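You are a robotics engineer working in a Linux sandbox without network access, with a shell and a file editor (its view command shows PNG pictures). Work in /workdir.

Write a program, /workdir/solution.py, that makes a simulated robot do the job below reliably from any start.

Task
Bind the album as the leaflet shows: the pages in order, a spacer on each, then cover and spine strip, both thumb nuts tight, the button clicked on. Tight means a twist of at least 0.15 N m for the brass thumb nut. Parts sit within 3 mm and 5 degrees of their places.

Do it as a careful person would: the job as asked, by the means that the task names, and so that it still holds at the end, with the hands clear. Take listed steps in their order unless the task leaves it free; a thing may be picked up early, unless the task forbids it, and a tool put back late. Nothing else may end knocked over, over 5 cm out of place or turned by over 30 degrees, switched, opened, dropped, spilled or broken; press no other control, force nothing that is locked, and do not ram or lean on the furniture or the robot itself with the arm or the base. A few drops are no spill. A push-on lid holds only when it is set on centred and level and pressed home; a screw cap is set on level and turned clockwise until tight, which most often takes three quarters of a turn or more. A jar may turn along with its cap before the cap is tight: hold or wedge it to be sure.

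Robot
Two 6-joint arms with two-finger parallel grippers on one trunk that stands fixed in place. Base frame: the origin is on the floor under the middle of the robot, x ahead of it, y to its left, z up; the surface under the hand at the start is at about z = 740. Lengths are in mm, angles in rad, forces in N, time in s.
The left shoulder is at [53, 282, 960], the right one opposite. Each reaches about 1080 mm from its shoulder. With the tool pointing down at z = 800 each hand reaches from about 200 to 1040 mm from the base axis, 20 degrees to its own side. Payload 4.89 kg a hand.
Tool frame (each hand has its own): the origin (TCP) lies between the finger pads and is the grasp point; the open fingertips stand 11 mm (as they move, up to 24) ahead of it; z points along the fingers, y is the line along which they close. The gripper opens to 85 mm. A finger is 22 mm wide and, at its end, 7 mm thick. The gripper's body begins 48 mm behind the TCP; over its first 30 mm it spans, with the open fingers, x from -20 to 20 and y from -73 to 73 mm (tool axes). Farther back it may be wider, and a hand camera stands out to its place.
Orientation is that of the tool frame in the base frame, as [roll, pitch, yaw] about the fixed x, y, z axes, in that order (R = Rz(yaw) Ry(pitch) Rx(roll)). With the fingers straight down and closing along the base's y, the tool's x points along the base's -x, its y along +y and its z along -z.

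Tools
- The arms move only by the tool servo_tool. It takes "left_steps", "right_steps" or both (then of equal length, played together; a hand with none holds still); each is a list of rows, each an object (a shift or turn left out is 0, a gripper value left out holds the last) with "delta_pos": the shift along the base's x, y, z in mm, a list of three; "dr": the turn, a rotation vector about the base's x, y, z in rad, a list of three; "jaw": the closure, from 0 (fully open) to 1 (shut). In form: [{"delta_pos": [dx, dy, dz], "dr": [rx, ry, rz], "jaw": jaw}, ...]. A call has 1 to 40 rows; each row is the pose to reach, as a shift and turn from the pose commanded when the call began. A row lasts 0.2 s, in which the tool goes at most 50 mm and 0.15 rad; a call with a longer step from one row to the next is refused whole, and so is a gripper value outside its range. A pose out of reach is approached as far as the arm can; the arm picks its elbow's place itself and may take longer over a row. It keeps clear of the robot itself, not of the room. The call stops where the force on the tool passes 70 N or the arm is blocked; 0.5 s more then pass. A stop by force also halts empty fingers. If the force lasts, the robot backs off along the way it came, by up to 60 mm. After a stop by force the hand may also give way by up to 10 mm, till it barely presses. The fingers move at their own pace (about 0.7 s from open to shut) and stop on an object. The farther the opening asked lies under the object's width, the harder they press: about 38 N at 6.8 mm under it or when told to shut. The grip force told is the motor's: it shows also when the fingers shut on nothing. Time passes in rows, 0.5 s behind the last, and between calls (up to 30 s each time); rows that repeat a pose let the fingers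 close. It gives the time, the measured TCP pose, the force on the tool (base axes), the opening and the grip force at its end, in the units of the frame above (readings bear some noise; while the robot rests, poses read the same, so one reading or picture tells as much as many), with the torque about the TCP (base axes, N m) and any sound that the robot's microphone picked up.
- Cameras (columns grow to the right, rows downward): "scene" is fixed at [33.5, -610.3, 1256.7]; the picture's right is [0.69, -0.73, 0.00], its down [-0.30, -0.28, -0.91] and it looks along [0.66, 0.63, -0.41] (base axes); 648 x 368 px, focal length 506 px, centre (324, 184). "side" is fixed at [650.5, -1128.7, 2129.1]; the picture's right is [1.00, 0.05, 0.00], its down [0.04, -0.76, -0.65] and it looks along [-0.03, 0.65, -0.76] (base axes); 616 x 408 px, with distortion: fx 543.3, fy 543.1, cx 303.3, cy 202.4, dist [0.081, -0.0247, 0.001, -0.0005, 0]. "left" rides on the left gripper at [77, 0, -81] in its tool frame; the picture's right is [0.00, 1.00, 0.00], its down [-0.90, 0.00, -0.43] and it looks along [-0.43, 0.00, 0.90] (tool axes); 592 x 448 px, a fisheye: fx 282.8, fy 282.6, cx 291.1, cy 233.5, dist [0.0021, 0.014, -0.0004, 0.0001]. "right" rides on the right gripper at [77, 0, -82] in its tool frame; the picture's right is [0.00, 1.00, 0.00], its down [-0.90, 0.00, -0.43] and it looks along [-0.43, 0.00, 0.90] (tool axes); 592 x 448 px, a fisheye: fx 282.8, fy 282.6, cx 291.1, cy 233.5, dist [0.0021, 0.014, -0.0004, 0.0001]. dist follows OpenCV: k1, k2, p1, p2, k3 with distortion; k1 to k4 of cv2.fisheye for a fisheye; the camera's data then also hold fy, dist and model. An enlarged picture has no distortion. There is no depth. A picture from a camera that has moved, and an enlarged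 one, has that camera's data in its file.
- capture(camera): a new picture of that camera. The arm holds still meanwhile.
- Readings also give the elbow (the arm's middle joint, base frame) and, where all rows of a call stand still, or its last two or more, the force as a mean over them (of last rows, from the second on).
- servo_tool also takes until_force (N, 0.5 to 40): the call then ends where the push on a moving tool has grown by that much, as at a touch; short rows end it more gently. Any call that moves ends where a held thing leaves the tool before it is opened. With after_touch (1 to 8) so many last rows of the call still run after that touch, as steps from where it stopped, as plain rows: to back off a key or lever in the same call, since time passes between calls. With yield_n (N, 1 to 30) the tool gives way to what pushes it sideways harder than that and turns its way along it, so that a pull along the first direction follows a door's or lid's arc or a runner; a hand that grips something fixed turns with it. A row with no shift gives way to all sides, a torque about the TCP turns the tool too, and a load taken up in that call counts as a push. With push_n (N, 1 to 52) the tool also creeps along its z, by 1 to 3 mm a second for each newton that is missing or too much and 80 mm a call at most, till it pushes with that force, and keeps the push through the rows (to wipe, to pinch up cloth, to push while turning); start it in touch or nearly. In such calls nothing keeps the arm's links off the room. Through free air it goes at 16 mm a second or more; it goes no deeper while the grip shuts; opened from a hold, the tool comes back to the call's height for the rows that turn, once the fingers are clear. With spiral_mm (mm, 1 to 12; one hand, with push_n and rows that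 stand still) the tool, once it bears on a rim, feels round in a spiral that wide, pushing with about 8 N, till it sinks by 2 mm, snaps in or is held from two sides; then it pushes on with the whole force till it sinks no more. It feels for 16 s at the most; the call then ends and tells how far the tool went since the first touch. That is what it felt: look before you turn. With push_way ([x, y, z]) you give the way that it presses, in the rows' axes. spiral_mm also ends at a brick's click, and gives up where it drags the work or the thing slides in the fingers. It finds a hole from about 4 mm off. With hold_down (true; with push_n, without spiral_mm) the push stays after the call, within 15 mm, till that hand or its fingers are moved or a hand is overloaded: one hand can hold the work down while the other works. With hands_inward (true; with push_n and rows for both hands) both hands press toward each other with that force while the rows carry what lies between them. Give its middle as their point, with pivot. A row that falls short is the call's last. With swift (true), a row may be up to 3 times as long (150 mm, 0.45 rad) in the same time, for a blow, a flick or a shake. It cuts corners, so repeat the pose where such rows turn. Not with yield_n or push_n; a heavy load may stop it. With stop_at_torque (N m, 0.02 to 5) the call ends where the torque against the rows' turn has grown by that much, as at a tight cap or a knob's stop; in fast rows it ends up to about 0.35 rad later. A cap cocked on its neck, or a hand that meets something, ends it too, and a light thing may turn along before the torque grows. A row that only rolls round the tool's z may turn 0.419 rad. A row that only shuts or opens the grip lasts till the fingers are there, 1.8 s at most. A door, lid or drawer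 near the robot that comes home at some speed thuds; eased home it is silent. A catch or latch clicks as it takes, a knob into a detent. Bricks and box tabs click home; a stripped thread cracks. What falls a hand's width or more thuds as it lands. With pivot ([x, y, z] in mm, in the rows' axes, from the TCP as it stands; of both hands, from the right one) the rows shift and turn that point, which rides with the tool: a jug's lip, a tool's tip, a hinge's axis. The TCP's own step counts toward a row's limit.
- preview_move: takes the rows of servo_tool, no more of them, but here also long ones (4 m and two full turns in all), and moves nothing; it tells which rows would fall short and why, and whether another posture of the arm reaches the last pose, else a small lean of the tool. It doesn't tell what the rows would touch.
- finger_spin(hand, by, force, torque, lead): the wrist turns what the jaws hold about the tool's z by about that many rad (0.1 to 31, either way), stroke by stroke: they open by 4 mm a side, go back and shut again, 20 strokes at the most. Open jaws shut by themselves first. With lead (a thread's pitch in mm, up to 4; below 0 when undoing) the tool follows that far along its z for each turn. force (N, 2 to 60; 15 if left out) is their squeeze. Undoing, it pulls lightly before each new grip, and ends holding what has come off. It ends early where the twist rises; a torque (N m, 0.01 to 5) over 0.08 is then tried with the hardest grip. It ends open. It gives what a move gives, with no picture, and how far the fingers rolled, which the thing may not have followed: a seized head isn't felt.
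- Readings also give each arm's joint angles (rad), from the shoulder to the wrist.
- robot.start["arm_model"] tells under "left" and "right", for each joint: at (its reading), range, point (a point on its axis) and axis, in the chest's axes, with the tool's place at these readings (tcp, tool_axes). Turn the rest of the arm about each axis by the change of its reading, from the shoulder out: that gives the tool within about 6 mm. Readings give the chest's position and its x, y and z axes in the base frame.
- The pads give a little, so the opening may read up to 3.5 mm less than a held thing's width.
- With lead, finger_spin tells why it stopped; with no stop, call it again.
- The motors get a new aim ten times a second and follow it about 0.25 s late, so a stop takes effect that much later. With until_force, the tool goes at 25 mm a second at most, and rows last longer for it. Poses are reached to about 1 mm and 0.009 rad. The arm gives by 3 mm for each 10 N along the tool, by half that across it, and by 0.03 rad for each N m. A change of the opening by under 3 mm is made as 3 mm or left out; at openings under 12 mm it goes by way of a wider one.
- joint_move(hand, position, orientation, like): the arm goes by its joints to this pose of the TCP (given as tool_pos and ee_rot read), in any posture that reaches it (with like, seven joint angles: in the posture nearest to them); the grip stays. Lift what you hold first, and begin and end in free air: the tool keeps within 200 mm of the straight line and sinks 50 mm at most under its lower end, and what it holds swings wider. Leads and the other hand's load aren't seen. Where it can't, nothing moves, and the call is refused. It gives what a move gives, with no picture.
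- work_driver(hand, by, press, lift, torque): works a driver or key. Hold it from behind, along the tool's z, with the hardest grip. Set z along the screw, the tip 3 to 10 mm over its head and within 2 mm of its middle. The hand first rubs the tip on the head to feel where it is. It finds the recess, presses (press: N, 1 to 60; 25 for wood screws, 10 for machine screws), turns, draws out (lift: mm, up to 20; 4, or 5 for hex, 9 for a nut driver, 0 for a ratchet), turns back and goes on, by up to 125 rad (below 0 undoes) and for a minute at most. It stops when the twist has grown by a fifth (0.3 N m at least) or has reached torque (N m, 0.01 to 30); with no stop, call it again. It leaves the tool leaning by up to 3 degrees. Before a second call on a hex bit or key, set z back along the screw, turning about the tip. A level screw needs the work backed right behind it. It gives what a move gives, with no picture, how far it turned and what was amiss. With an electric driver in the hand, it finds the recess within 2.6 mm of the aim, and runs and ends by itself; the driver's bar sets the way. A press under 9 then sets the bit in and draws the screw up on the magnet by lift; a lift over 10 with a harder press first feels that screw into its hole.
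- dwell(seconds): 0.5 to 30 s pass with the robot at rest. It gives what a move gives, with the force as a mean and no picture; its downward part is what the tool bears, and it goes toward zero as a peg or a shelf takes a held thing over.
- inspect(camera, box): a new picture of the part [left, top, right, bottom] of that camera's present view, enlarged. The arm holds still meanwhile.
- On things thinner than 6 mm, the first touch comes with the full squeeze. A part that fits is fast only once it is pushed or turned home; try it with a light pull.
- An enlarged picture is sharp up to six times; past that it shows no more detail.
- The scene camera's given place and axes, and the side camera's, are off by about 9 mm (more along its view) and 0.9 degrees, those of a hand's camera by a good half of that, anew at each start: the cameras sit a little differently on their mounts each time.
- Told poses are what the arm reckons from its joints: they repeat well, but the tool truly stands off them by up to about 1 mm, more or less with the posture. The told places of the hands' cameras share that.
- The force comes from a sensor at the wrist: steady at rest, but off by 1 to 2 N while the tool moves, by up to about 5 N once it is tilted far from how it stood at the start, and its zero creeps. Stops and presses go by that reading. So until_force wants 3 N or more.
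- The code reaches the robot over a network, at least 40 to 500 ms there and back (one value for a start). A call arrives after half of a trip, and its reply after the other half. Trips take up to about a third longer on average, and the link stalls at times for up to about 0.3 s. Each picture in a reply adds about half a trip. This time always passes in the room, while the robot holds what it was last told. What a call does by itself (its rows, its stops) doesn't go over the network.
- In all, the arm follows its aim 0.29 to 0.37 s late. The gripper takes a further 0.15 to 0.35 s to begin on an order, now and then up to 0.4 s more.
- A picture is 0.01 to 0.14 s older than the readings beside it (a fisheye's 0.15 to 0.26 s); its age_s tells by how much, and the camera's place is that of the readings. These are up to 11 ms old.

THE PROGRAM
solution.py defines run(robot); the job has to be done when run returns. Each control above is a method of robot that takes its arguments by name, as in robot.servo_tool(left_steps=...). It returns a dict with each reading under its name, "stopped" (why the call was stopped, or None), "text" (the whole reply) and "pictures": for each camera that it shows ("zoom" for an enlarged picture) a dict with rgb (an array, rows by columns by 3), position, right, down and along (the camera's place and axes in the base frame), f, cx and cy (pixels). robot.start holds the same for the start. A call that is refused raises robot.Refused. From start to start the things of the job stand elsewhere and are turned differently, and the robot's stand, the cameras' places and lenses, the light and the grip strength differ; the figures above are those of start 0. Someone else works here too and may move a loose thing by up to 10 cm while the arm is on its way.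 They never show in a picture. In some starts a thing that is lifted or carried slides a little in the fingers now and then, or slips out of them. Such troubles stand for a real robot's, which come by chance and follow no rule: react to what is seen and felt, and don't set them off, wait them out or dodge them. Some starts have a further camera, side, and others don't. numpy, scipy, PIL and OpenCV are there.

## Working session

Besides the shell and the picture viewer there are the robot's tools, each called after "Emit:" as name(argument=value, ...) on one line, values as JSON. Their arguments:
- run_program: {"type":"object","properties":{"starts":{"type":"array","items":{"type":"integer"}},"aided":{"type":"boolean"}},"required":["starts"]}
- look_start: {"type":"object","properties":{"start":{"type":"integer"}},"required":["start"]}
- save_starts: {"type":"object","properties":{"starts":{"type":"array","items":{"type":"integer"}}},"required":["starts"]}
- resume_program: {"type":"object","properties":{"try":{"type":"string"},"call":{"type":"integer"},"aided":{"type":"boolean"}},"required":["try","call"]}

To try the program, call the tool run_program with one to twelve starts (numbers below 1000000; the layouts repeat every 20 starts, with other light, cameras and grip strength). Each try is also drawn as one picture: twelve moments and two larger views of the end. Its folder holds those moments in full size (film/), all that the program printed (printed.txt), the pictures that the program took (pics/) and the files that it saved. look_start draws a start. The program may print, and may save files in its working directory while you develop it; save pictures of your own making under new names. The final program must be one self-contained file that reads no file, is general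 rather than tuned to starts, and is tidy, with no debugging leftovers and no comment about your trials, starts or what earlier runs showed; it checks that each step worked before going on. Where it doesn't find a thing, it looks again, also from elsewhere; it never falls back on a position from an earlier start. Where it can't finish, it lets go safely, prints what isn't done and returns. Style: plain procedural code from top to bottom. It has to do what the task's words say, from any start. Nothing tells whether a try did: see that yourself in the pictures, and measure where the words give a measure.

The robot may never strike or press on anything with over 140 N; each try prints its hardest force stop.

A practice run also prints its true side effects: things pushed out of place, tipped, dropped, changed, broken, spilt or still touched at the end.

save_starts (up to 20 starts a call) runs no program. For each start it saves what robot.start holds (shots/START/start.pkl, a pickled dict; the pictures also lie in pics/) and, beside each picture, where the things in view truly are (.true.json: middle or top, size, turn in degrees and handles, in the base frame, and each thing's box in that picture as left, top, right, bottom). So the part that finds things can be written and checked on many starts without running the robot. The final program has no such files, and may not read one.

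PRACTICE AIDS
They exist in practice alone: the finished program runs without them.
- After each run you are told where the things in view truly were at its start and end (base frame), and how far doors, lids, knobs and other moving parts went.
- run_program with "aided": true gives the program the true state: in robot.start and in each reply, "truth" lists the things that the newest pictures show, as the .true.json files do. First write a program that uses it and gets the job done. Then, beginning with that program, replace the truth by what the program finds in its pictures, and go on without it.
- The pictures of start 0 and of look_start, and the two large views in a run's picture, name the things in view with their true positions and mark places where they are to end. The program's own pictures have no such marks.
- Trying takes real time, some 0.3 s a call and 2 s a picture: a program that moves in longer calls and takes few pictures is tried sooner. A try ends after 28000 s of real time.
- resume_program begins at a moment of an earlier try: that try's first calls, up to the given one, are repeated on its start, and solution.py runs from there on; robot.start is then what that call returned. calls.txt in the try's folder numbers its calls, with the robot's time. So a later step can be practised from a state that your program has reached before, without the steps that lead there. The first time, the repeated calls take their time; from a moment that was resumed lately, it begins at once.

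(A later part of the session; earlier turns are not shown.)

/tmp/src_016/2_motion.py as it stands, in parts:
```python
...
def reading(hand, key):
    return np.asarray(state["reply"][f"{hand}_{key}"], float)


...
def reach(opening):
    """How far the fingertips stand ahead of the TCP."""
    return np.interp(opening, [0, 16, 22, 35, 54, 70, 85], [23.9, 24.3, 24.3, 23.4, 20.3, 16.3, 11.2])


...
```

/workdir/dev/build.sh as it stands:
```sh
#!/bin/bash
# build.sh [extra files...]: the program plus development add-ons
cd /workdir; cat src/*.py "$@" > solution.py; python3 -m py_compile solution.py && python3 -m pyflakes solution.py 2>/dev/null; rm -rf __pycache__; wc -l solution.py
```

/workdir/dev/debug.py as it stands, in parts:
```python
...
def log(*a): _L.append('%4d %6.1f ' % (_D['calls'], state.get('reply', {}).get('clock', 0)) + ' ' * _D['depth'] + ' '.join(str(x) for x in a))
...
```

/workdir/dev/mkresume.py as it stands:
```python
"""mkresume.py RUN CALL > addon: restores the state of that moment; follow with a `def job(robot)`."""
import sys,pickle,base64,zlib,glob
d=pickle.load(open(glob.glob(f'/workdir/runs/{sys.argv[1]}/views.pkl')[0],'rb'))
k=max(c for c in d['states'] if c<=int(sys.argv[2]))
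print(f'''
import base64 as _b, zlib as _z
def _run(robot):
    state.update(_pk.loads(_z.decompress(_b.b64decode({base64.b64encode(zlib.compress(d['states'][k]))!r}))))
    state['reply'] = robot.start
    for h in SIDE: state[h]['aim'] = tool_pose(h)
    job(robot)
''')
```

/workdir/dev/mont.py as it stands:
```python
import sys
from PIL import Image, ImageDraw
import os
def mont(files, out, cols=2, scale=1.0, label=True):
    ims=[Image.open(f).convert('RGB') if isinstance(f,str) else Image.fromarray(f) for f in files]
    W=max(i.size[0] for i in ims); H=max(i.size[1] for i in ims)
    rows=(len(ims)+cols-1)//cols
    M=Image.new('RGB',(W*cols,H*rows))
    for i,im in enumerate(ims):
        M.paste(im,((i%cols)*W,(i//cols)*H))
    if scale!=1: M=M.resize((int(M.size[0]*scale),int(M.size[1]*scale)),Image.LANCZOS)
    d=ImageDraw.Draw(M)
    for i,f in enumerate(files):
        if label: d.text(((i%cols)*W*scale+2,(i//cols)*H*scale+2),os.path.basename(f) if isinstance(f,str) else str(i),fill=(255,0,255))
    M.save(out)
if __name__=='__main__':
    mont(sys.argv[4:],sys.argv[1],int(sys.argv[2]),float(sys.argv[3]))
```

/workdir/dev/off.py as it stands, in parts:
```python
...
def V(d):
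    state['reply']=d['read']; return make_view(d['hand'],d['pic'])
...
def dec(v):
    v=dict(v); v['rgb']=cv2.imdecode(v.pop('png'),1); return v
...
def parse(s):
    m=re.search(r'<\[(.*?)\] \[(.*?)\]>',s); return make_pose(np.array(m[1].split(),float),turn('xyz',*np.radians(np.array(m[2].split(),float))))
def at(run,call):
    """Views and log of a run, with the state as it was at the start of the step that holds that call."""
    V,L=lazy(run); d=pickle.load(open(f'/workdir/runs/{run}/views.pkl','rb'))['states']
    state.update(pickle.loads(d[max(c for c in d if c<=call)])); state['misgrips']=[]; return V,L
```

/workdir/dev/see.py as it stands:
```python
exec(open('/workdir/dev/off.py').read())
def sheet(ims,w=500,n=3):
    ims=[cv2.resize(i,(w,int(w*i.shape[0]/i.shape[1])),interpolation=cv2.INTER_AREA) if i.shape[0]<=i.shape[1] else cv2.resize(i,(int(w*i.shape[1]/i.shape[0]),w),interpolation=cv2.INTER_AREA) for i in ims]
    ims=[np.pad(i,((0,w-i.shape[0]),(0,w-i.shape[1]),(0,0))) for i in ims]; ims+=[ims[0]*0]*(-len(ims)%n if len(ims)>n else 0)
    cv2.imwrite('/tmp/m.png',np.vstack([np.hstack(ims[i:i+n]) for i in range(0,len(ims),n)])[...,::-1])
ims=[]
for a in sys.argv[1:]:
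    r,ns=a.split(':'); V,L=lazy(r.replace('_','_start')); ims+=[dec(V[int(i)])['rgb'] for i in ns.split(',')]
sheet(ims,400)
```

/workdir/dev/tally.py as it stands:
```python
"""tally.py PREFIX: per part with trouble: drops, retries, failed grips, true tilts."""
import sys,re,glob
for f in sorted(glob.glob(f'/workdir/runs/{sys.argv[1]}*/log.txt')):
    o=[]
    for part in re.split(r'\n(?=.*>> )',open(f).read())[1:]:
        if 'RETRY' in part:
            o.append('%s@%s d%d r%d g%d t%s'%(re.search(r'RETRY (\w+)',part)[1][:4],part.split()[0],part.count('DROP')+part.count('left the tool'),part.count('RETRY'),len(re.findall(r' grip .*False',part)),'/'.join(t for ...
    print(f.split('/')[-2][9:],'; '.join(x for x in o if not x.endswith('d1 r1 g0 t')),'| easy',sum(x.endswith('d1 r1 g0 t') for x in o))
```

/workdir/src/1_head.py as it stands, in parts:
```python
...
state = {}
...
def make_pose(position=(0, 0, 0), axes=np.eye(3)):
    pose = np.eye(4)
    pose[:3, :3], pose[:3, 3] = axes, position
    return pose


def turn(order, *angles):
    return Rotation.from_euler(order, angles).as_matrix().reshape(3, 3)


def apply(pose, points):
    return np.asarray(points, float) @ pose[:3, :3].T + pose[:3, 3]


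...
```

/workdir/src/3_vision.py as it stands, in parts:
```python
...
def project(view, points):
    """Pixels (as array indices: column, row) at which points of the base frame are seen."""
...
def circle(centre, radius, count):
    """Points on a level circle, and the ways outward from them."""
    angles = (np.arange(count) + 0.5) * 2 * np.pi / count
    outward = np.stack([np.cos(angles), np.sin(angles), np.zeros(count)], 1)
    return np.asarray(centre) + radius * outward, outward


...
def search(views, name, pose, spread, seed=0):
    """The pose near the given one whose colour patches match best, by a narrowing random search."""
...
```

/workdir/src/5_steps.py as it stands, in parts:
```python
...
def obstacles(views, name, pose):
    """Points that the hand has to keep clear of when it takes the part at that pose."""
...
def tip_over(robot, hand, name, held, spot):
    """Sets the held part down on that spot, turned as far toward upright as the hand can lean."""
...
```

Emit:
run_program(starts=[23,33,36,24,25,26,27,28], aided=true)

```text
start 23: the program ran to its end; ended at 1918 s after 820 calls; force stops 0; side effects: none; picture: runs/017_start23/film.png
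truly, at the start (base frame, mm): green album page middle [733.0, 295.0, 762.0], turned -90.0 degrees; kraft spacer middle [733.0, -280.0, 761.0], turned -90.0 degrees; pink album page middle [628.0, 95.0, 762.0], turned -90.0 degrees; kraft spacer middle [733.0, -327.0, 761.0], turned -90.0 degrees; yellow album page middle [761.0, 145.0, 762.0], turned -90.0 degrees; kraft spacer middle [733.0, -374.0, 761.0], turned -90.0 degrees; blue album page middle [628.0, 195.0, 762.0], turned -90.0 degrees; kraft spacer middle [761.0, -233.0, 761.0], turned -90.0 degrees; album front cover middle [628.0, -155.0, 764.0], turned -90.0 degrees; red spine strip middle [628.0, -230.0, 760.0], turned -90.0 degrees; brass thumb nut middle [738.0, -43.0, 755.0], turned -77.0 degrees; brass thumb nut middle [811.0, -65.0, 755.0], turned -9.0 degrees; ivory cover button middle [714.0, 24.0, 755.0], turned -115.0 degrees; album back cover middle [603.0, -30.0, 783.0], turned -90.0 degrees; album project board middle [673.0, -30.0, 752.0], turned -90.0 degrees
truly, at the end (base frame, mm): green album page middle [605.0, -33.0, 767.0], turned -90.0 degrees; kraft spacer middle [605.0, -13.0, 768.0], turned -90.0 degrees; pink album page middle [604.0, -32.0, 774.0], turned -90.0 degrees; kraft spacer middle [604.0, -14.0, 775.0], turned 90.0 degrees; yellow album page middle [605.0, -32.0, 780.0], turned -89.0 degrees; kraft spacer middle [604.0, -14.0, 781.0], turned -89.0 degrees; blue album page middle [604.0, -33.0, 787.0], turned -89.0 degrees; kraft spacer middle [604.0, -14.0, 788.0], turned -89.0 degrees; album front cover middle [605.0, -32.0, 795.0], turned -90.0 degrees; red spine strip middle [604.0, -14.0, 794.0], turned -89.0 degrees; brass thumb nut middle [644.0,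 -14.0, 802.0], turned 114.0 degrees; brass thumb nut middle [564.0, -14.0, 802.0], turned -69.0 degrees; ivory cover button middle [600.0, -40.0, 799.0], turned -89.0 degrees; album project board middle [674.0, -33.0, 752.0], turned -90.0 degrees; album back cover middle [605.0, -33.0, 783.0], turned -90.0 degrees; album leaflet middle [943.0, -30.0, 873.0], turned -90.0 degrees
The album is bound.
 820 1917.4 END real 3157 s, cpu 121 s ; retries: [' green page ', ' spacer [ 72', ' spacer [ 68', ' blue page [', ' spacer [593', ' front cover', ' nut [738.2 ', ' nut [686.5 ', ' nut [701.3 ', ' nut [614.9 ', ' nut [643.  ', ' nut [591.6 ', ' nut [811.9 ', ' nut [663.3 ', ' nut [ 614.6', ' nut [ 625.6', ' nut [ 606.9', ' nut [ 623.6', ' button [680', ' button [657']

start 33: the program ran to its end; ended at 503 s after 303 calls; force stops 0; side effects: none; picture: runs/017_start33/film.png
truly, at the start (base frame, mm): green album page middle [733.0, 295.0, 762.0], turned -90.0 degrees; kraft spacer middle [733.0, -280.0, 761.0], turned -90.0 degrees; pink album page middle [628.0, 95.0, 762.0], turned -90.0 degrees; kraft spacer middle [733.0, -327.0, 761.0], turned -90.0 degrees; yellow album page middle [761.0, 145.0, 762.0], turned -90.0 degrees; kraft spacer middle [733.0, -374.0, 761.0], turned -90.0 degrees; blue album page middle [628.0, 195.0, 762.0], turned -90.0 degrees; kraft spacer middle [761.0, -233.0, 761.0], turned -90.0 degrees; album front cover middle [628.0, -155.0, 764.0], turned -90.0 degrees; red spine strip middle [628.0, -230.0, 760.0], turned -90.0 degrees; brass thumb nut middle [809.0, -161.0, 755.0], turned 45.0 degrees; brass thumb nut middle [731.0, -27.0, 755.0], turned -99.0 degrees; ivory cover button middle [776.0,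 23.0, 755.0], turned 45.0 degrees; album back cover middle [603.0, -30.0, 783.0], turned -90.0 degrees; album project board middle [673.0, -30.0, 752.0], turned -90.0 degrees
truly, at the end (base frame, mm): green album page middle [604.0, -49.0, 767.0], turned -90.0 degrees; kraft spacer middle [731.0, -314.0, 751.0], turned -90.0 degrees; pink album page middle [603.0, -49.0, 774.0], turned -90.0 degrees; kraft spacer middle [604.0, -30.0, 768.0], turned -90.0 degrees; yellow album page middle [762.0, 126.0, 762.0], turned -90.0 degrees; kraft spacer middle [709.0, -330.0, 751.0], turned -90.0 degrees; blue album page middle [629.0, 176.0, 762.0], turned -90.0 degrees; kraft spacer middle [604.0, 27.0, 751.0], turned 90.0 degrees; album front cover middle [628.0, -174.0, 764.0], turned -90.0 degrees; red spine strip middle [628.0, -249.0, 760.0], turned -90.0 degrees; brass thumb nut middle [809.0, -181.0, 755.0], turned 45.0 degrees; brass thumb nut middle [731.0, -46.0, 755.0], turned -99.0 degrees; ivory cover button middle [777.0, 4.0, 755.0], turned 45.0 degrees; album back cover middle [604.0, -49.0, 783.0], turned -90.0 degrees; album project board middle [673.0, -49.0, 752.0], turned -90.0 degrees; album leaflet middle [947.0, -47.0, 873.0], turned -90.0 degrees
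Stopped: the spacer does not go onto the posts. Not done: spacer, yellow page, spacer, blue page, spacer, front cover, spine strip, first thumb nut, second thumb nut, button.
 303  503.1 END real 597 s, cpu 35 s ; retries: [' spacer [635', ' spacer [ 61', ' spacer [ 70', ' spacer [ 72', ' spacer [ 68', ' spacer [ 70', ' spacer [ 72', ' spacer [ 68', ' spacer [ 72', ' spacer [ 77', ' spacer [603']

start 36: the program ran to its end; ended at 1804 s after 846 calls; force stops 0; side effects: none; picture: runs/017_start36/film.png
truly, at the start (base frame, mm): green album page middle [783.0, 345.0, 762.0], turned -90.0 degrees; kraft spacer middle [783.0, -230.0, 761.0], turned -90.0 degrees; pink album page middle [678.0, 145.0, 762.0], turned -90.0 degrees; kraft spacer middle [783.0, -277.0, 761.0], turned -90.0 degrees; yellow album page middle [811.0, 195.0, 762.0], turned -90.0 degrees; kraft spacer middle [783.0, -324.0, 761.0], turned -90.0 degrees; blue album page middle [678.0, 245.0, 762.0], turned -90.0 degrees; kraft spacer middle [811.0, -183.0, 761.0], turned -90.0 degrees; album front cover middle [678.0, -105.0, 764.0], turned -90.0 degrees; red spine strip middle [678.0, -180.0, 760.0], turned -90.0 degrees; brass thumb nut middle [868.0, -75.0, 755.0], turned -22.0 degrees; brass thumb nut middle [818.0, 44.0, 755.0], turned 72.0 degrees; ivory cover button middle [813.0, 135.0, 755.0], turned -5.0 degrees; album back cover middle [653.0, 20.0, 783.0], turned -90.0 degrees; album project board middle [723.0, 20.0, 752.0], turned -90.0 degrees; album leaflet middle [993.0, 20.0, 873.0], turned -90.0 degrees
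truly, at the end (base frame, mm): green album page middle [653.0, 19.0, 767.0], turned -90.0 degrees; kraft spacer middle [654.0, 38.0, 768.0], turned -90.0 degrees; pink album page middle [653.0, 19.0, 774.0], turned -89.0 degrees; kraft spacer middle [653.0, 38.0, 781.0], turned -90.0 degrees; yellow album page middle [653.0, 19.0, 780.0], turned -90.0 degrees; kraft spacer middle [653.0, 38.0, 775.0], turned -89.0 degrees; blue album page middle [653.0, 19.0, 787.0], turned -90.0 degrees; kraft spacer middle [654.0, 38.0, 788.0], turned -90.0 degrees; album front cover middle [653.0, 19.0, 795.0], turned -90.0 degrees; red spine strip middle [653.0, 39.0, 794.0], turned -90.0 degrees; brass thumb nut middle [614.0, 38.0, 802.0], turned 106.0 degrees; brass thumb nut middle [694.0, 38.0, 802.0], turned -157.0 degrees; ivory cover button middle [688.0, 58.0, 755.0], turned 125.0 degrees; album project board middle [723.0, 20.0, 752.0], turned -90.0 degrees; album back cover middle [654.0, 19.0, 783.0], turned -90.0 degrees; album leaflet middle [993.0, 20.0, 873.0], turned -90.0 degrees
Stopped: the button cannot be set in its place. Not done: button.
 846 1804.3 END real 2728 s, cpu 112 s ; retries: [' spacer [ 78', ' spacer [ 73', ' spacer [ 73', ' spacer [ 81', ' front cover', ' nut [756.4 ', ' nut [ 663.3', ' nut [ 675.4', ' nut [ 663.2', ' nut [ 628.8', ' nut [639.4 ', ' nut [ 656.5', ' nut [ 662.6', ' nut [ 628.7', ' button [762', ' button [670', ' button [685', ' button [685', ' button [685', ' button [689', ' button [672', ' button [665', ' button [688']

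start 24: the program ran to its end; ended at 1033 s after 676 calls; force stops 0; side effects: none; picture: runs/017_start24/film.png
truly, at the start (base frame, mm): green album page middle [783.0, 295.0, 762.0], turned -90.0 degrees; kraft spacer middle [783.0, -280.0, 761.0], turned -90.0 degrees; pink album page middle [678.0, 95.0, 762.0], turned -90.0 degrees; kraft spacer middle [783.0, -327.0, 761.0], turned -90.0 degrees; yellow album page middle [811.0, 145.0, 762.0], turned -90.0 degrees; kraft spacer middle [783.0, -374.0, 761.0], turned -90.0 degrees; blue album page middle [678.0, 195.0, 762.0], turned -90.0 degrees; kraft spacer middle [811.0, -233.0, 761.0], turned -90.0 degrees; album front cover middle [678.0, -155.0, 764.0], turned -90.0 degrees; red spine strip middle [678.0, -230.0, 760.0], turned -90.0 degrees; brass thumb nut middle [780.0, -153.0, 755.0], turned -92.0 degrees; brass thumb nut middle [855.0, -50.0, 755.0], turned -24.0 degrees; ivory cover button middle [764.0, 88.0, 755.0], turned -6.0 degrees; album back cover middle [653.0, -30.0, 783.0], turned -90.0 degrees; album project board middle [723.0, -30.0, 752.0], turned -90.0 degrees
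truly, at the end (base frame, mm): green album page middle [653.0, -37.0, 767.0], turned -90.0 degrees; kraft spacer middle [653.0, -17.0, 775.0], turned -90.0 degrees; pink album page middle [653.0, -36.0, 774.0], turned -90.0 degrees; kraft spacer middle [653.0, -18.0, 768.0], turned -90.0 degrees; yellow album page middle [654.0, -36.0, 780.0], turned -90.0 degrees; kraft spacer middle [654.0, -17.0, 781.0], turned -90.0 degrees; blue album page middle [653.0, -36.0, 786.0], turned -90.0 degrees; kraft spacer middle [654.0, -17.0, 788.0], turned -90.0 degrees; album front cover middle [653.0, -36.0, 795.0], turned -90.0 degrees; red spine strip middle [664.0, -350.0, 750.0], turned -180.0 degrees; brass thumb nut middle [780.0, -160.0, 755.0], turned -92.0 degrees; brass thumb nut middle [855.0, -57.0, 755.0], turned -24.0 degrees; ivory cover button middle [763.0, 81.0, 755.0], turned -6.0 degrees; album project board middle [722.0, -37.0, 752.0], turned -90.0 degrees; album back cover middle [653.0, -37.0, 783.0], turned -90.0 degrees; album leaflet middle [995.0, -22.0, 873.0], turned -89.0 degrees
Stopped: the spine strip does not go onto the posts. Not done: spine strip, first thumb nut, second thumb nut, button.
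 676 1033.0 END real 1646 s, cpu 73 s ; retries: [' spacer [ 71', ' spacer [ 77', ' spacer [654', ' spacer [654', ' front cover', ' front cover', ' front cover', ' spine strip', ' spine strip', ' spine strip', ' spine strip', ' spine strip', ' spine strip', ' spine strip', ' spine strip', ' spine strip']

start 25: the program ran to its end; ended at 1223 s after 583 calls; force stops 0; side effects: none; picture: runs/017_start25/film.png
truly, at the start (base frame, mm): green album page middle [683.0, 295.0, 762.0], turned -90.0 degrees; kraft spacer middle [683.0, -280.0, 761.0], turned -90.0 degrees; pink album page middle [578.0, 95.0, 762.0], turned -90.0 degrees; kraft spacer middle [683.0, -327.0, 761.0], turned -90.0 degrees; yellow album page middle [711.0, 145.0, 762.0], turned -90.0 degrees; kraft spacer middle [683.0, -374.0, 761.0], turned -90.0 degrees; blue album page middle [578.0, 195.0, 762.0], turned -90.0 degrees; kraft spacer middle [711.0, -233.0, 761.0], turned -90.0 degrees; album front cover middle [578.0, -155.0, 764.0], turned -90.0 degrees; red spine strip middle [578.0, -230.0, 760.0], turned -90.0 degrees; brass thumb nut middle [672.0, -117.0, 755.0], turned 89.0 degrees; brass thumb nut middle [596.0, 25.0, 755.0], turned 179.0 degrees; ivory cover button middle [763.0, -82.0, 755.0], turned 2.0 degrees; album back cover middle [553.0, -30.0, 783.0], turned -90.0 degrees; album project board middle [623.0, -30.0, 752.0], turned -90.0 degrees
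truly, at the end (base frame, mm): green album page middle [554.0, -30.0, 767.0], turned -89.0 degrees; kraft spacer middle [553.0, -11.0, 781.0], turned -89.0 degrees; pink album page middle [554.0, -29.0, 774.0], turned -89.0 degrees; kraft spacer middle [554.0, -11.0, 768.0], turned -89.0 degrees; yellow album page middle [554.0, -29.0, 780.0], turned -89.0 degrees; kraft spacer middle [554.0, -11.0, 775.0], turned -89.0 degrees; blue album page middle [553.0, -29.0, 787.0], turned -89.0 degrees; kraft spacer middle [553.0, -11.0, 788.0], turned -90.0 degrees; album front cover middle [554.0, -29.0, 795.0], turned -89.0 degrees; red spine strip middle [554.0, -10.0, 794.0], turned -90.0 degrees; brass thumb nut middle [593.0, -10.0, 802.0], turned 38.0 degrees; brass thumb nut middle [513.0, -11.0, 802.0], turned 157.0 degrees; ivory cover button middle [549.0, -37.0, 799.0], turned 92.0 degrees; album project board middle [623.0, -30.0, 752.0], turned -90.0 degrees; album back cover middle [554.0, -29.0, 783.0], turned -90.0 degrees; album leaflet middle [897.0, -44.0, 873.0], turned -91.0 degrees
The album is bound.
 583 1222.7 END real 2081 s, cpu 85 s ; retries: [' pink page [', ' spacer [ 64', ' blue page [', ' nut [ 672.7', ' nut [595.6 ', ' nut [614.2 ', ' nut [618.3 ', ' nut [597.4 ', ' nut [562.5 ', ' nut [664.  ']

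start 26: the program ran to its end; ended at 1858 s after 806 calls; force stops 0; side effects: none; picture: runs/017_start26/film.png
truly, at the start (base frame, mm): green album page middle [683.0, 295.0, 762.0], turned -90.0 degrees; kraft spacer middle [683.0, -280.0, 761.0], turned -90.0 degrees; pink album page middle [578.0, 95.0, 762.0], turned -90.0 degrees; kraft spacer middle [683.0, -327.0, 761.0], turned -90.0 degrees; yellow album page middle [711.0, 145.0, 762.0], turned -90.0 degrees; kraft spacer middle [683.0, -374.0, 761.0], turned -90.0 degrees; blue album page middle [578.0, 195.0, 762.0], turned -90.0 degrees; kraft spacer middle [711.0, -233.0, 761.0], turned -90.0 degrees; album front cover middle [578.0, -155.0, 764.0], turned -90.0 degrees; red spine strip middle [578.0, -230.0, 760.0], turned -90.0 degrees; brass thumb nut middle [716.0, -186.0, 755.0], turned 120.0 degrees; brass thumb nut middle [750.0, -12.0, 755.0], turned -175.0 degrees; ivory cover button middle [688.0, -6.0, 755.0], turned 150.0 degrees; album back cover middle [553.0, -30.0, 783.0], turned -90.0 degrees; album project board middle [623.0, -30.0, 752.0], turned -90.0 degrees; album leaflet middle [893.0, -30.0, 873.0], turned -90.0 degrees
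truly, at the end (base frame, mm): green album page middle [553.0, -30.0, 767.0], turned -89.0 degrees; kraft spacer middle [552.0, -11.0, 768.0], turned -90.0 degrees; pink album page middle [553.0, -30.0, 774.0], turned -89.0 degrees; kraft spacer middle [552.0, -11.0, 775.0], turned -89.0 degrees; yellow album page middle [552.0, -30.0, 780.0], turned -90.0 degrees; kraft spacer middle [552.0, -10.0, 781.0], turned -90.0 degrees; blue album page middle [553.0, -29.0, 787.0], turned -89.0 degrees; kraft spacer middle [552.0, -11.0, 788.0], turned -90.0 degrees; album front cover middle [552.0, -29.0, 795.0], turned -90.0 degrees; red spine strip middle [552.0, -10.0, 794.0], turned -90.0 degrees; brass thumb nut middle [593.0, -10.0, 802.0], turned 70.0 degrees; brass thumb nut middle [513.0, -11.0, 802.0], turned 137.0 degrees; ivory cover button middle [527.0, -287.0, 755.0], turned 24.0 degrees; album back cover middle [553.0, -30.0, 783.0], turned -90.0 degrees; album project board middle [623.0, -30.0, 752.0], turned -90.0 degrees; album leaflet middle [893.0, -30.0, 873.0], turned -90.0 degrees
Stopped: the button cannot be set in its place. Not done: button.
 806 1858.2 END real 2699 s, cpu 163 s ; retries: [' green page ', ' green page ', ' pink page [', ' pink page [', ' yellow page', ' spacer [ 67', ' spacer [600', ' spacer [639', ' front cover', ' spine strip', ' button [530', ' button [535', ' button [ 56', ' button [ 56', ' button [ 56', ' button [ 56', ' button [ 56', ' button [ 56', ' button [ 56']

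start 27: the program ran to its end; ended at 1457 s after 687 calls; force stops 0; side effects: none; picture: runs/017_start27/film.png
truly, at the start (base frame, mm): green album page middle [683.0, 295.0, 762.0], turned -90.0 degrees; kraft spacer middle [683.0, -280.0, 761.0], turned -90.0 degrees; pink album page middle [578.0, 95.0, 762.0], turned -90.0 degrees; kraft spacer middle [683.0, -327.0, 761.0], turned -90.0 degrees; yellow album page middle [711.0, 145.0, 762.0], turned -90.0 degrees; kraft spacer middle [683.0, -374.0, 761.0], turned -90.0 degrees; blue album page middle [578.0, 195.0, 762.0], turned -90.0 degrees; kraft spacer middle [711.0, -233.0, 761.0], turned -90.0 degrees; album front cover middle [578.0, -155.0, 764.0], turned -90.0 degrees; red spine strip middle [578.0, -230.0, 760.0], turned -90.0 degrees; brass thumb nut middle [722.0, -97.0, 755.0], turned -56.0 degrees; brass thumb nut middle [686.0, -30.0, 755.0], turned 178.0 degrees; ivory cover button middle [729.0, 32.0, 755.0], turned 30.0 degrees; album back cover middle [553.0, -30.0, 783.0], turned -90.0 degrees; album project board middle [623.0, -30.0, 752.0], turned -90.0 degrees; album leaflet middle [895.0, -14.0, 873.0], turned -90.0 degrees
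truly, at the end (base frame, mm): green album page middle [552.0, -29.0, 767.0], turned -90.0 degrees; kraft spacer middle [552.0, -10.0, 781.0], turned -89.0 degrees; pink album page middle [552.0, -29.0, 774.0], turned -90.0 degrees; kraft spacer middle [553.0, -10.0, 768.0], turned -90.0 degrees; yellow album page middle [552.0, -29.0, 780.0], turned -89.0 degrees; kraft spacer middle [552.0, -10.0, 775.0], turned -90.0 degrees; blue album page middle [552.0, -29.0, 787.0], turned -90.0 degrees; kraft spacer middle [552.0, -11.0, 788.0], turned -90.0 degrees; album front cover middle [552.0, -29.0, 795.0], turned -90.0 degrees; red spine strip middle [552.0, -11.0, 794.0], turned -90.0 degrees; brass thumb nut middle [592.0, -10.0, 802.0], turned -19.0 degrees; brass thumb nut middle [512.0, -10.0, 802.0], turned 108.0 degrees; ivory cover button middle [547.0, -37.0, 799.0], turned -60.0 degrees; album project board middle [623.0, -30.0, 752.0], turned -90.0 degrees; album back cover middle [552.0, -29.0, 783.0], turned -90.0 degrees; album leaflet middle [895.0, -14.0, 873.0], turned -90.0 degrees
The album is bound.
 687 1457.0 END real 2400 s, cpu 98 s ; retries: [' spacer [ 69', ' spacer [610', ' spacer [606', ' spacer [594', ' spacer [ 60', ' spacer [ 56', ' spine strip', ' nut [596.4 ', ' nut [595.7 ', ' nut [563.1 ', ' nut [562.5 ', ' nut [664.9 ', ' nut [562.  ', ' nut [536.7 ']

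start 28: the program ran to its end; ended at 1689 s after 890 calls; force stops 0; side effects: none; picture: runs/017_start28/film.png
truly, at the start (base frame, mm): green album page middle [683.0, 295.0, 762.0], turned -90.0 degrees; kraft spacer middle [683.0, -280.0, 761.0], turned -90.0 degrees; pink album page middle [578.0, 95.0, 762.0], turned -90.0 degrees; kraft spacer middle [683.0, -327.0, 761.0], turned -90.0 degrees; yellow album page middle [711.0, 145.0, 762.0], turned -90.0 degrees; kraft spacer middle [683.0, -374.0, 761.0], turned -90.0 degrees; blue album page middle [578.0, 195.0, 762.0], turned -90.0 degrees; kraft spacer middle [711.0, -233.0, 761.0], turned -90.0 degrees; album front cover middle [578.0, -155.0, 764.0], turned -90.0 degrees; red spine strip middle [578.0, -230.0, 760.0], turned -90.0 degrees; brass thumb nut middle [719.0, -193.0, 755.0], turned 102.0 degrees; brass thumb nut middle [656.0, -73.0, 755.0], turned 180.0 degrees; ivory cover button middle [714.0, -38.0, 755.0], turned 33.0 degrees; album back cover middle [553.0, -30.0, 783.0], turned -90.0 degrees; album project board middle [623.0, -30.0, 752.0], turned -90.0 degrees; album leaflet middle [893.0, -30.0, 873.0], turned -90.0 degrees
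truly, at the end (base frame, mm): green album page middle [553.0, -30.0, 767.0], turned -89.0 degrees; kraft spacer middle [553.0, -11.0, 768.0], turned 91.0 degrees; pink album page middle [553.0, -30.0, 774.0], turned -90.0 degrees; kraft spacer middle [553.0, -11.0, 775.0], turned -90.0 degrees; yellow album page middle [553.0, -30.0, 780.0], turned -90.0 degrees; kraft spacer middle [553.0, -11.0, 781.0], turned 91.0 degrees; blue album page middle [553.0, -30.0, 787.0], turned -89.0 degrees; kraft spacer middle [553.0, -11.0, 788.0], turned -89.0 degrees; album front cover middle [553.0, -30.0, 795.0], turned -90.0 degrees; red spine strip middle [553.0, -11.0, 794.0], turned -90.0 degrees; brass thumb nut middle [513.0, -11.0, 802.0], turned 61.0 degrees; brass thumb nut middle [593.0, -11.0, 802.0], turned -170.0 degrees; ivory cover button middle [548.0, -38.0, 799.0], turned 41.0 degrees; album back cover middle [554.0, -30.0, 783.0], turned -90.0 degrees; album project board middle [623.0, -30.0, 752.0], turned -90.0 degrees; album leaflet middle [893.0, -30.0, 873.0], turned -90.0 degrees
The album is bound.
 890 1688.8 END real 3055 s, cpu 119 s ; retries: [' spacer [ 63', ' spacer [ 67', ' spacer [ 59', ' blue page [', ' spacer [609', ' spacer [600', ' spacer [609', ' spacer [ 60', ' spacer [ 65', ' spacer [ 59', ' spacer [ 56', ' front cover', ' spine strip', ' spine strip', ' spine strip', ' nut [626.1 ', ' nut [608.  ', ' nut [ 562.1', ' nut [ 581.2', ' nut [ 588.2', ' nut [ 528.9', ' nut [ 574.3', ' nut [ 529.2', ' button [711', ' button [608']
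```

```bash
cd /workdir; python3 dev/tally.py 017; cat > dev/s.sh <<'E'
#!/bin/bash
# s.sh RUN_START from to: short log
awk -v a=$2 -v b=$3 '$1>=a && $1<=b' /workdir/runs/${1/_/_start}/log.txt | grep -v "measure_flat\|measure_round\|RETRY\|free_place\|${4:-sightings}" | sed -E 's/^ *([0-9]+) +[0-9.]+ +/\1 /; s/servo_tool //; s/recognise_?/rec /; s/([0-9]\.[0-9])[0-9]/\1/g; s/ +/ /g; s/\[ /[/g; s/ \]/]/g; s/stopped in //; s/until_force/uf/' | cut -c1-${W:-135}
E
chmod +x dev/s.sh; dev/s.sh 017_33 125 300 "sightings\|recognise" | head -70
```

```text
23 spac@156 d1 r1 g0 t180; blue@252 d1 r1 g0 t18; fron@324 d0 r1 g0 t5; nut@409 d3 r6 g1 t90/180/90; nut@570 d2 r6 g1 t180/180/180/90; butt@748 d2 r2 g0 t | easy 3
24 spac@139 d1 r1 g0 t4; spac@209 d1 r2 g0 t; spac@317 d0 r1 g0 t; fron@367 d1 r3 g0 t57/45; spin@428 d1 r9 g4 t | easy 0
25 nut@333 d2 r3 g1 t; nut@417 d2 r4 g0 t180/180/90 | easy 3
26 gree@50 d2 r2 g0 t5; pink@133 d2 r2 g0 t22; yell@204 d1 r1 g0 t5; spac@317 d1 r2 g1 t; butt@509 d3 r9 g0 t79/79/79/79/79 | easy 3
27 spac@243 d1 r5 g2 t; nut@406 d2 r3 g0 t45; nut@519 d1 r4 g0 t180/90 | easy 2
28 spac@73 d1 r1 g0 t180; spac@192 d2 r2 g0 t180; blue@250 d1 r1 g0 t27; spac@297 d2 r7 g3 t8; fron@433 d0 r1 g0 t5; spin@478 d2 r3 g0 t; nut@547 d2 r3 g0 t32; nut@646 d3 r5 g0 t180/180/90/38; butt@811 d2 r2 g0 t | easy 0
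33 spac@73 d1 r2 g0 t; spac@165 d1 r9 g5 t | easy 0
36 spac@141 d1 r2 g0 t; fron@318 d1 r1 g0 t19; nut@386 d2 r5 g0 t180/180/180/90; nut@549 d2 r4 g0 t90/180/90; butt@682 d2 r9 g8 t180/180/180/180 | easy 2
128 grip right spacer <[612.9 -349.1 749.8] [0. 0. -90.]> <[612.9 -349.1 774.1] [180. 0. 90.]> 16.0 27.0 4.0 = True
132 measure_held right spacer = <[0.0 0.0 24.5] [180. -0.1 -179.8]>
135 measure_held right spacer = <[-0.2 0.0 25.0] [-180. 0.2 -179.8]>
136 thread right 1 = True
139 >> stack_part 2
148 truth pink page [628.0, 95.0] 759.0 yaw -90.0 tilt 0
154 grip left pink page <[627.1 94.7 758.4] [0. 0. 0.]> <[627.1 94.7 773.7] [-180. 0. -180.]> 54.0 65.0 7.4 = True
158 measure_held left pink page = <[-0.2 0.0 16.0] [180. 0. 180.]>
161 measure_held left pink page = <[-0.1 0.0 16.0] [180. 0. 180.]>
162 thread left 2 = True
165 >> stack_part 3
173 truth spacer [733.0, -374.0] 759.0 yaw -90.0 tilt 0
179 grip right spacer <[732.7 -373.3 759.7] [0. 0. 0.]> <[732.7 -373.3 779.0] [-180. 0. -180.]> 16.0 27.0 9.0 = True
181 ## DROP spacer 0.1 [710.5 -311.2 839.7]
182 thread right 3 = False
190 truth spacer [710.0, -313.0] 749.0 yaw -90.0 tilt 0
194 * right {'uf': 4} [725.5, -312.7, 780.2] F [0.1, -0.2, 0.7] w 27.3 0.1 ['row 9 ']
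194 grip right spacer <[709.6 -312.2 749.9] [0. 0. 0.5]> <[725.6 -312.1 774.2] [-180. 0. -179.5]> 16.0 27.0 4.0 = False
201 truth spacer [710.0, -312.0] 749.0 yaw -90.0 tilt 0
205 * right {'uf': 4} [689.6, -312.7, 777.6] F [-0.9, 0.0, 0.5] w 26.9 0.0 ['row 8 ']
208 grip right spacer <[709.3 -311.9 749.7] [0. 0. 0.5]> <[689.3 -312.1 774.0] [180. 0. -179.5]> 16.0 27.0 4.0 = False
215 truth spacer [710.0, -312.0] 749.0 yaw -90.0 tilt 0
217 * right {'uf': 4} [708.9, -311.5, 776.9] F [-0.6, 0.5, 1.6] w 0.0 25.1 ['row 19']
218 * right {'push_n': 5} [709.1, -332.3, 777.2] F [-2.0, 10.1, 5.2] w 0.0 24.7 []
218 drag_clear right spacer = None
225 truth spacer [709.0, -332.0] 749.0 yaw -90.0 tilt 0
229 * right {'uf': 4} [724.7, -332.1, 780.3] F [-0.3, 0.1, 0.2] w 26.9 0.2 ['row 8 ']
229 grip right spacer <[708.7 -331.3 749.7] [0. 0. 0.3]> <[724.7 -331.2 774.0] [-180. 0. -179.7]> 16.0 27.0 4.0 = False
236 truth spacer [709.0, -332.0] 749.0 yaw -90.0 tilt 0
240 * right {'uf': 4} [689.4, -331.6, 777.9] F [0.0, 0.1, 0.9] w 27.3 0.0 ['row 8 ']
240 grip right spacer <[709.4 -331.6 749.3] [0. 0. 0.3]> <[689.4 -331.7 773.6] [180. 0. -179.7]> 16.0 27.0 4.0 = False
247 truth spacer [731.0, -314.0] 749.0 yaw -90.0 tilt 0
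249 * right {'uf': 4} [730.6, -313.5, 776.8] F [0.1, 0.5, 0.2] w 0.0 28.2 ['row 19']
250 * right {'push_n': 5} [729.7, -336.9, 776.6] F [0.3, 4.2, 5.6] w 0.0 24.9 []
250 drag_clear right spacer = None
257 truth spacer [731.0, -317.0] 749.0 yaw -90.0 tilt 0
264 * right {'uf': 4} [777.8, -316.7, 776.5] F [0.1, 0.0, 1.3] w 27.3 0.0 ['row 9 ']
267 grip right spacer <[730.0 -316.4 751.2] [0. 0. -0.1]> <[778.0 -316.5 775.5] [180. 0. 179.9]> 16.0 27.0 4.0 = False
274 truth spacer [761.0, -252.0] 759.0 yaw -90.0 tilt 0
280 grip right spacer <[760.4 -252.0 759.8] [0. 0. -0.]> <[760.4 -252.0 779.1] [-180. 0. 180.]> 16.0 27.0 9.0 = True
284 measure_held right spacer = <[0.6 0.0 19.3] [-180. -0.3 179.9]>
287 measure_held right spacer = <[0.4 0.0 19.6] [-180. -0.1 180.]>
288 thread right 3 = True
298 truth spacer [604.0, 4.0] 749.0 yaw 90.0 tilt 180
300 * left {'uf': 4} [602.6, 3.8, 776.6] F [-0.3, 0.7, 1.8] w 0.0 24.8 ['row 20']
```

```bash
cd /workdir; cat > dev/gr.py <<'E'
"""gr.py RUN_START:CALL ...: the close view before a grip, with obstacle points and the fingertips' outline."""
exec(open('/workdir/dev/off.py').read())
exec(open('/workdir/dev/see.py').read().split('\n',1)[1].split('ims=[]')[0])
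ims=[]
for a in sys.argv[1:]:
    r,c=a.split(':'); V,L=at(r.replace('_','_start'),int(c))
    i=[i for i,l in enumerate(L) if l.split()[:1]==[c] and ' grip ' in l][0]
    name=re.search(r'grip \w+ (.*?) <',L[i])[1]; pose,grasp=[parse(x) for x in re.findall(r'<.*?>',L[i])]; op=float(L[i].split('>')[-1].split()[1])
    l=[l for l in L[:i] if 'recognise' in l][-1]; vs=[dec(V[int(n)]) for n in re.findall(r'v(\d+)',l)]
    v=vs[0]; im=v['rgb'].copy(); pts=obstacles(vs,name,pose)
    for u in project(v,pts[pts[:,2]>state[v['hand']]['mat']+8]): cv2.circle(im,tuple(np.clip(u,-1e4,1e4).astype(int)),2,(255,0,255),-1)
    for s in (1,-1):
        q=apply(grasp,[[x,s*(op/2+y),reach(op)] for x,y in ((-11,0),(11,0),(11,7.5),(-11,7.5))]); cv2.polylines(im,[np.int32(project(v,q))],True,(0,255,255),3)
    ims.append(im)
sheet(ims,400)
E
dev/s.sh 017_24 440 680 "sightings\|recognise\|truth" | head -36; python3 dev/gr.py 017_33:194 017_33:208 017_33:267
```

```text
441 grip right spine strip <[677.7 -230.1 759.8] [0. 0. -0.2]> <[677.7 -230.1 779.1] [-180. 0. 179.8]> 16.0 27.0 8.0 = True
443 ## DROP spine strip 0.5 [664.4 -109.2 839.1]
444 thread right 9 = False
456 * right {'uf': 4} [665.8, -111.1, 776.4] F [0.1, 0.1, 0.0] w 27.1 0.0 ['row 9 ']
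459 grip right spine strip <[665.5 -111.2 749.4] [0. 0. 0.4]> <[665.5 -111.2 772.7] [180. 0. -179.6]> 16.0 27.0 4.0 = False
470 * right {'uf': 4} [653.5, -110.9, 777.0] F [-0.1, 0.3, 0.8] w 26.7 0.0 ['row 9 ']
473 grip right spine strip <[665.3 -110.9 749.9] [0. 0. 0.4]> <[653.3 -111.0 773.2] [-180. 0. -179.6]> 16.0 27.0 4.0 = False
482 * right {'uf': 4} [665.7, -111.3, 776.3] F [-0.1, -0.2, 0.8] w 0.0 29.0 ['row 20']
483 * right {'push_n': 5} [665.4, -131.2, 776.5] F [-0.4, 11.2, 5.3] w 0.0 32.2 []
483 drag_clear right spine strip = None
496 grip right spine strip <[665.5 -129.1 749.7] [0. 0. 0.7]> <[669.5 -129.1 773.0] [-180. 0. -179.3]> 16.0 27.0 4.0 = True
500 measure_held right spine strip = <[4.5 -0.1 23.3] [180. -0.6 -179.7]>
502 * right {'uf': 4} [658.7, -9.8, 828.7] F [-0.1, 0.2, 1.7] w 15.8 28.9 ['row 4 ']
503 measure_held right spine strip = <[4.7 -0.1 23.0] [180. -1.1 -179.8]>
505 * right {'uf': 4} [658.0, -10.5, 828.6] F [0.5, 0.1, 0.9] w 15.8 28.6 ['row 4 ']
506 measure_held right spine strip = <[4.7 -0.1 22.9] [180. -1.2 -179.8]>
508 * right {'uf': 4} [657.5, -9.7, 828.8] F [0.0, 0.1, 1.1] w 15.8 29.0 ['row 4 ']
509 measure_held right spine strip = <[4.7 -0.1 22.9] [180. -1.2 -179.8]>
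511 * right {'uf': 4} [659.0, -9.5, 828.6] F [0.1, -0.1, 0.9] w 15.8 28.8 ['row 4 ']
512 measure_held right spine strip = <[4.7 -0.1 22.9] [180. -1.2 -179.8]>
514 * right {'uf': 4} [659.0, -9.5, 828.6] F [-0.2, 0.0, 1.3] w 15.8 28.5 ['row 4 ']
515 measure_held right spine strip = <[4.6 -0.1 23.0] [180. -1.2 -179.8]>
517 * right {'uf': 4} [657.3, -10.9, 828.4] F [-0.1, 0.1, 1.3] w 15.8 28.6 ['row 4 ']
518 measure_held right spine strip = <[4.6 -0.1 22.9] [180. -1.3 -179.8]>
520 * right {'uf': 4} [656.8, -9.4, 828.8] F [-0.3, 0.4, 0.8] w 15.8 28.9 ['row 4 ']
521 measure_held right spine strip = <[4.7 -0.1 22.8] [180. -1.8 -179.8]>
523 * right {'uf': 4} [659.4, -10.6, 828.5] F [0.2, 0.1, 1.2] w 15.8 28.9 ['row 4 ']
524 measure_held right spine strip = <[4.6 -0.1 23.1] [180. -1.6 -179.7]>
524 thread right 9 = False
527 * right {'uf': 4} [669.8, -129.6, 774.5] F [-0.3, -0.1, 0.4] w 15.8 29.4 ['row 19']
541 * right {'uf': 4} [669.5, -129.6, 782.8] F [-0.4, 0.0, 1.7] w 26.7 0.6 ['row 8 ']
541 grip right spine strip <[665.4 -130. 749.9] [0. 0. 0.5]> <[669.4 -129.9 773.2] [-180. 0. -179.5]> 16.0 27.0 4.0 = False
557 grip right spine strip <[665.5 -129.8 749.7] [0. 0. 0.5]> <[633.5 -130.1 773.0] [-180. 0. -179.5]> 16.0 27.0 4.0 = True
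565 lay_flat right spine strip <[-31.3 0.0 23.8] [-180. -0.1 -180.]> = None
578 grip right spine strip <[664. -349.6 749.5] [0. 0. -89.9]> <[664. -349.6 772.8] [180. 0. 90.1]> 16.0 27.0 4.0 = True
582 measure_held right spine strip = <[0.5 -0.1 23.4] [180. -0.1 -179.8]>
```

View /tmp/m.png

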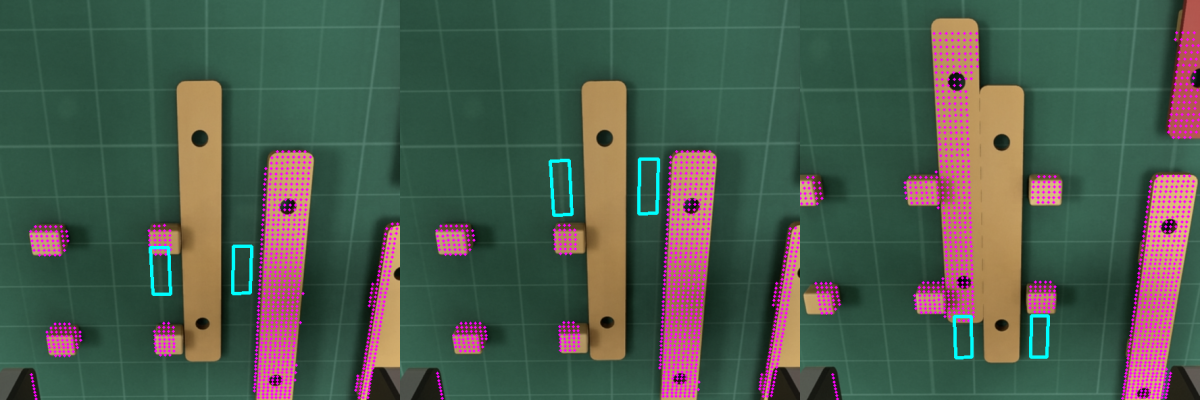

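```bash
cd /workdir; W=170 dev/s.sh 017_26 700 775 "sightings\|recognise" | head -20;  W=150 dev/s.sh 017_36 715 846 "sightings\|recognise" | head -22; c=$(grep " grip .*button.*False" runs/017_start36/log.txt | awk '{print $1}' | head -3); python3 dev/gr.py $(for x in $c; do echo 017_36:$x; done)
```

```text
707 grip right button <[532.0 -93.1 757.] [-0.4 79.8 84.]> <[532.6 -86.7 777.4] [180. 0. 84.4]> 21.0 32.0 4 = True
712 tip_over right button <[-5.8 -0.2 20.] [180. 79.8 180.]> [561.4 -349.5 748.5] = None
729 truth button [534.0, -86.0] 744.0 yaw 18.0 tilt 79
738 grip right button <[532.5 -92.9 757.2] [-0.6 79.7 84.]> <[533.1 -86.5 777.6] [180. 0. 84.6]> 21.0 32.0 4 = True
743 tip_over right button <[-6.6 -0.7 20.2] [180. 79.7 180.]> [561.4 -349.5 748.5] = None
746 * right {} [548.2, -222.1, 847.8] F [0.0, 0.8, -0.2] w 10.4 0.1 ['row 6 (right hand): the held thing left the tool; the commanded pose is now the measured one']
758 truth button [511.0, -284.0] 749.0 yaw -115.0 tilt 180
767 grip right button <[509.5 -283.9 761.9] [179.1 1.7 180.]> <[500.6 -283.8 775.8] [180. 24.1 180.]> 21.0 32.0 4 = True
773 * right {'uf': 4} [562.2, -330.0, 771.9] F [1.3, 0.4, 2.9] w 17.6 25.1 ['row 10']
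775 tip_over right button <[-2.8 0.2 16.3] [0. 22.4 0.]> [561.4 -349.5 748.5] = None
716 grip left button <[765.9 98.3 747.9] [0.1 1. 0.]> <[766.0 98.3 774.7] [180. 0. 180.]> 21.0 32.0 4 = True
718 ## DROP button 0.5 [697.3 48.8 838.8]
719 set_on left button = None
731 truth button [688.0, 58.0] 749.0 yaw 125.0 tilt 180
738 * left {'uf': 4} [685.3, 71.2, 782.6] F [0.0, -0.9, 0.1] w 31.9 0.0 ['row 12']
738 grip left button <[688.3 59.0 761.9] [-179. 1.9 -180.]> <[686.1 67.6 775.8] [180. 24.1 105.]> 21.0 32.0 4 = False
747 truth button [688.0, 58.0] 749.0 yaw 125.0 tilt 180
754 * left {'uf': 4} [685.1, 71.1, 782.2] F [0.0, -0.4, 0.1] w 31.9 0.1 ['row 12']
754 grip left button <[688.4 58.9 761.7] [-178.8 1.5 -180.]> <[686.3 67.5 775.5] [180. 24.1 105.]> 21.0 32.0 4 = False
763 truth button [688.0, 58.0] 749.0 yaw 125.0 tilt 180
770 * left {'uf': 4} [685.4, 71.1, 782.2] F [-0.1, 0.3, -0.1] w 31.9 0.0 ['row 12']
770 grip left button <[688.4 58.6 761.2] [-179.2 2. -180.]> <[686.3 67.3 775.1] [180. 24.1 105.]> 21.0 32.0 4 = False
779 truth button [688.0, 58.0] 749.0 yaw 125.0 tilt 180
786 * left {'uf': 4} [689.2, 70.3, 782.5] F [0.2, -1.6, 1.4] w 31.9 0.0 ['row 13']
786 grip left button <[688.2 58.8 761.9] [-179. 2. -180.]> <[688.4 67.8 775.8] [180. 24.1 90.]> 21.0 32.0 4 = False
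795 truth button [688.0, 58.0] 749.0 yaw 125.0 tilt 180
800 * left {'uf': 6} [672.1, 76.0, 812.4] F [-0.5, -1.3, 2.8] w 31.9 0.1 ['row 10']
800 grip left button <[688.3 59. 762.0] [-179. 1.9 -180.]> <[682.0 65.3 775.9] [180. 24.1 135.]> 21.0 32.0 4 = False
809 truth button [688.0, 58.0] 749.0 yaw 125.0 tilt 180
814 * left {'uf': 6} [665.0, 59.0, 825.5] F [-1.1, -0.6, 1.7] w 31.9 0.1 ['row 7 ']
814 grip left button <[688.5 59.0 761.8] [-178.9 1.5 -180.]> <[679.6 58.9 775.7] [180. 24.1 180.]> 21.0 32.0 4 = False
823 truth button [688.0, 58.0] 749.0 yaw 125.0 tilt 180
```

View /tmp/m.png

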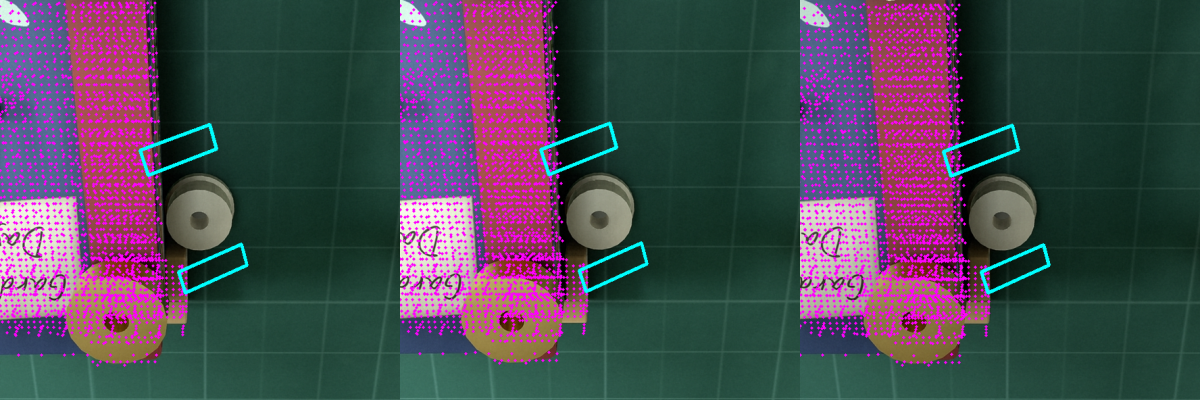

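```bash
cd /workdir; sed -n '706,718p' runs/017_start26/calls.txt | cut -c1-260; awk '$1>=707 && $1<=718' runs/017_start26/log.txt | cut -c1-260;  W=170 dev/s.sh 017_26 776 806 "sightings\|recognise" | head
```

```text
706 1634.9 s servo_tool
707 1636.2 s servo_tool
708 1637.8 s servo_tool
709 1641.9 s servo_tool
710 1643.4 s servo_tool
711 1646.7 s servo_tool
712 1647.8 s servo_tool
713 1648.8 s servo_tool
714 1649.9 s servo_tool
715 1653.0 s servo_tool
716 1657.5 s servo_tool
717 1659.6 s servo_tool
718 1661.2 s servo_tool
 707 1636.2  grip right button <[532.03 -93.13 757. ] [-0.4 79.8 84. ]> <[532.65 -86.77 777.45] [180. 0. 84.4]> 21.00 32.00 4 = True
 712 1647.8  tip_over right button <[-5.88 -0.21 20. ] [180. 79.8 180. ]> [ 561.4 -349.5 748.5] = None
 718 1661.2  !! RETRY button [ 561.  -336.1  837.8]
787 truth button [562.0, -346.0] 744.0 yaw 7.0 tilt 79
796 grip right button <[561.4 -339.3 756.5] [3.2 78.7 -84.2]> <[562.0 -354.4 777.2] [180. 24.1 -87.4]> 21.0 32.0 4 = True
802 * right {'uf': 4} [527.3, -269.6, 772.0] F [1.3, 1.4, 2.5] w 20.8 33.4 ['row 10']
804 tip_over right button <[-5.1 -0.4 25.1] [180. 54.4 180.]> [527.4 -287.5 748.5] = None
806 END real 2699 s, cpu 163 s
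```

```bash
cd /workdir; python3 dev/mkresume.py 017_start26 707 > /tmp/res.py; cat >> /tmp/res.py <<'E'
def job(robot):
    global move_by
    mb = move_by
    def move_by(robot, hand, shift, spin, *a, **k):
        r = mb(robot, hand, shift, spin, *a, **k)
        print(shift, spin, r, reading(hand,'ee_rot'), reading(hand,'joint angles'), reading(hand,'grip_force'), reading(hand,'width'), [l[:200] for l in state['reply']['text'].split('\n') if 'reach' in l or 'stop' in l])
        return r
    held = make_pose([-5.88,-0.21,20], turn('xyz', *np.radians([180,79.8,180])))
    tip_over(robot, 'right', 'button', held, np.array([561.4,-349.5,748.5]))
E
dev/build.sh dev/debug.py /tmp/res.py
```

```text
1464 solution.py
```

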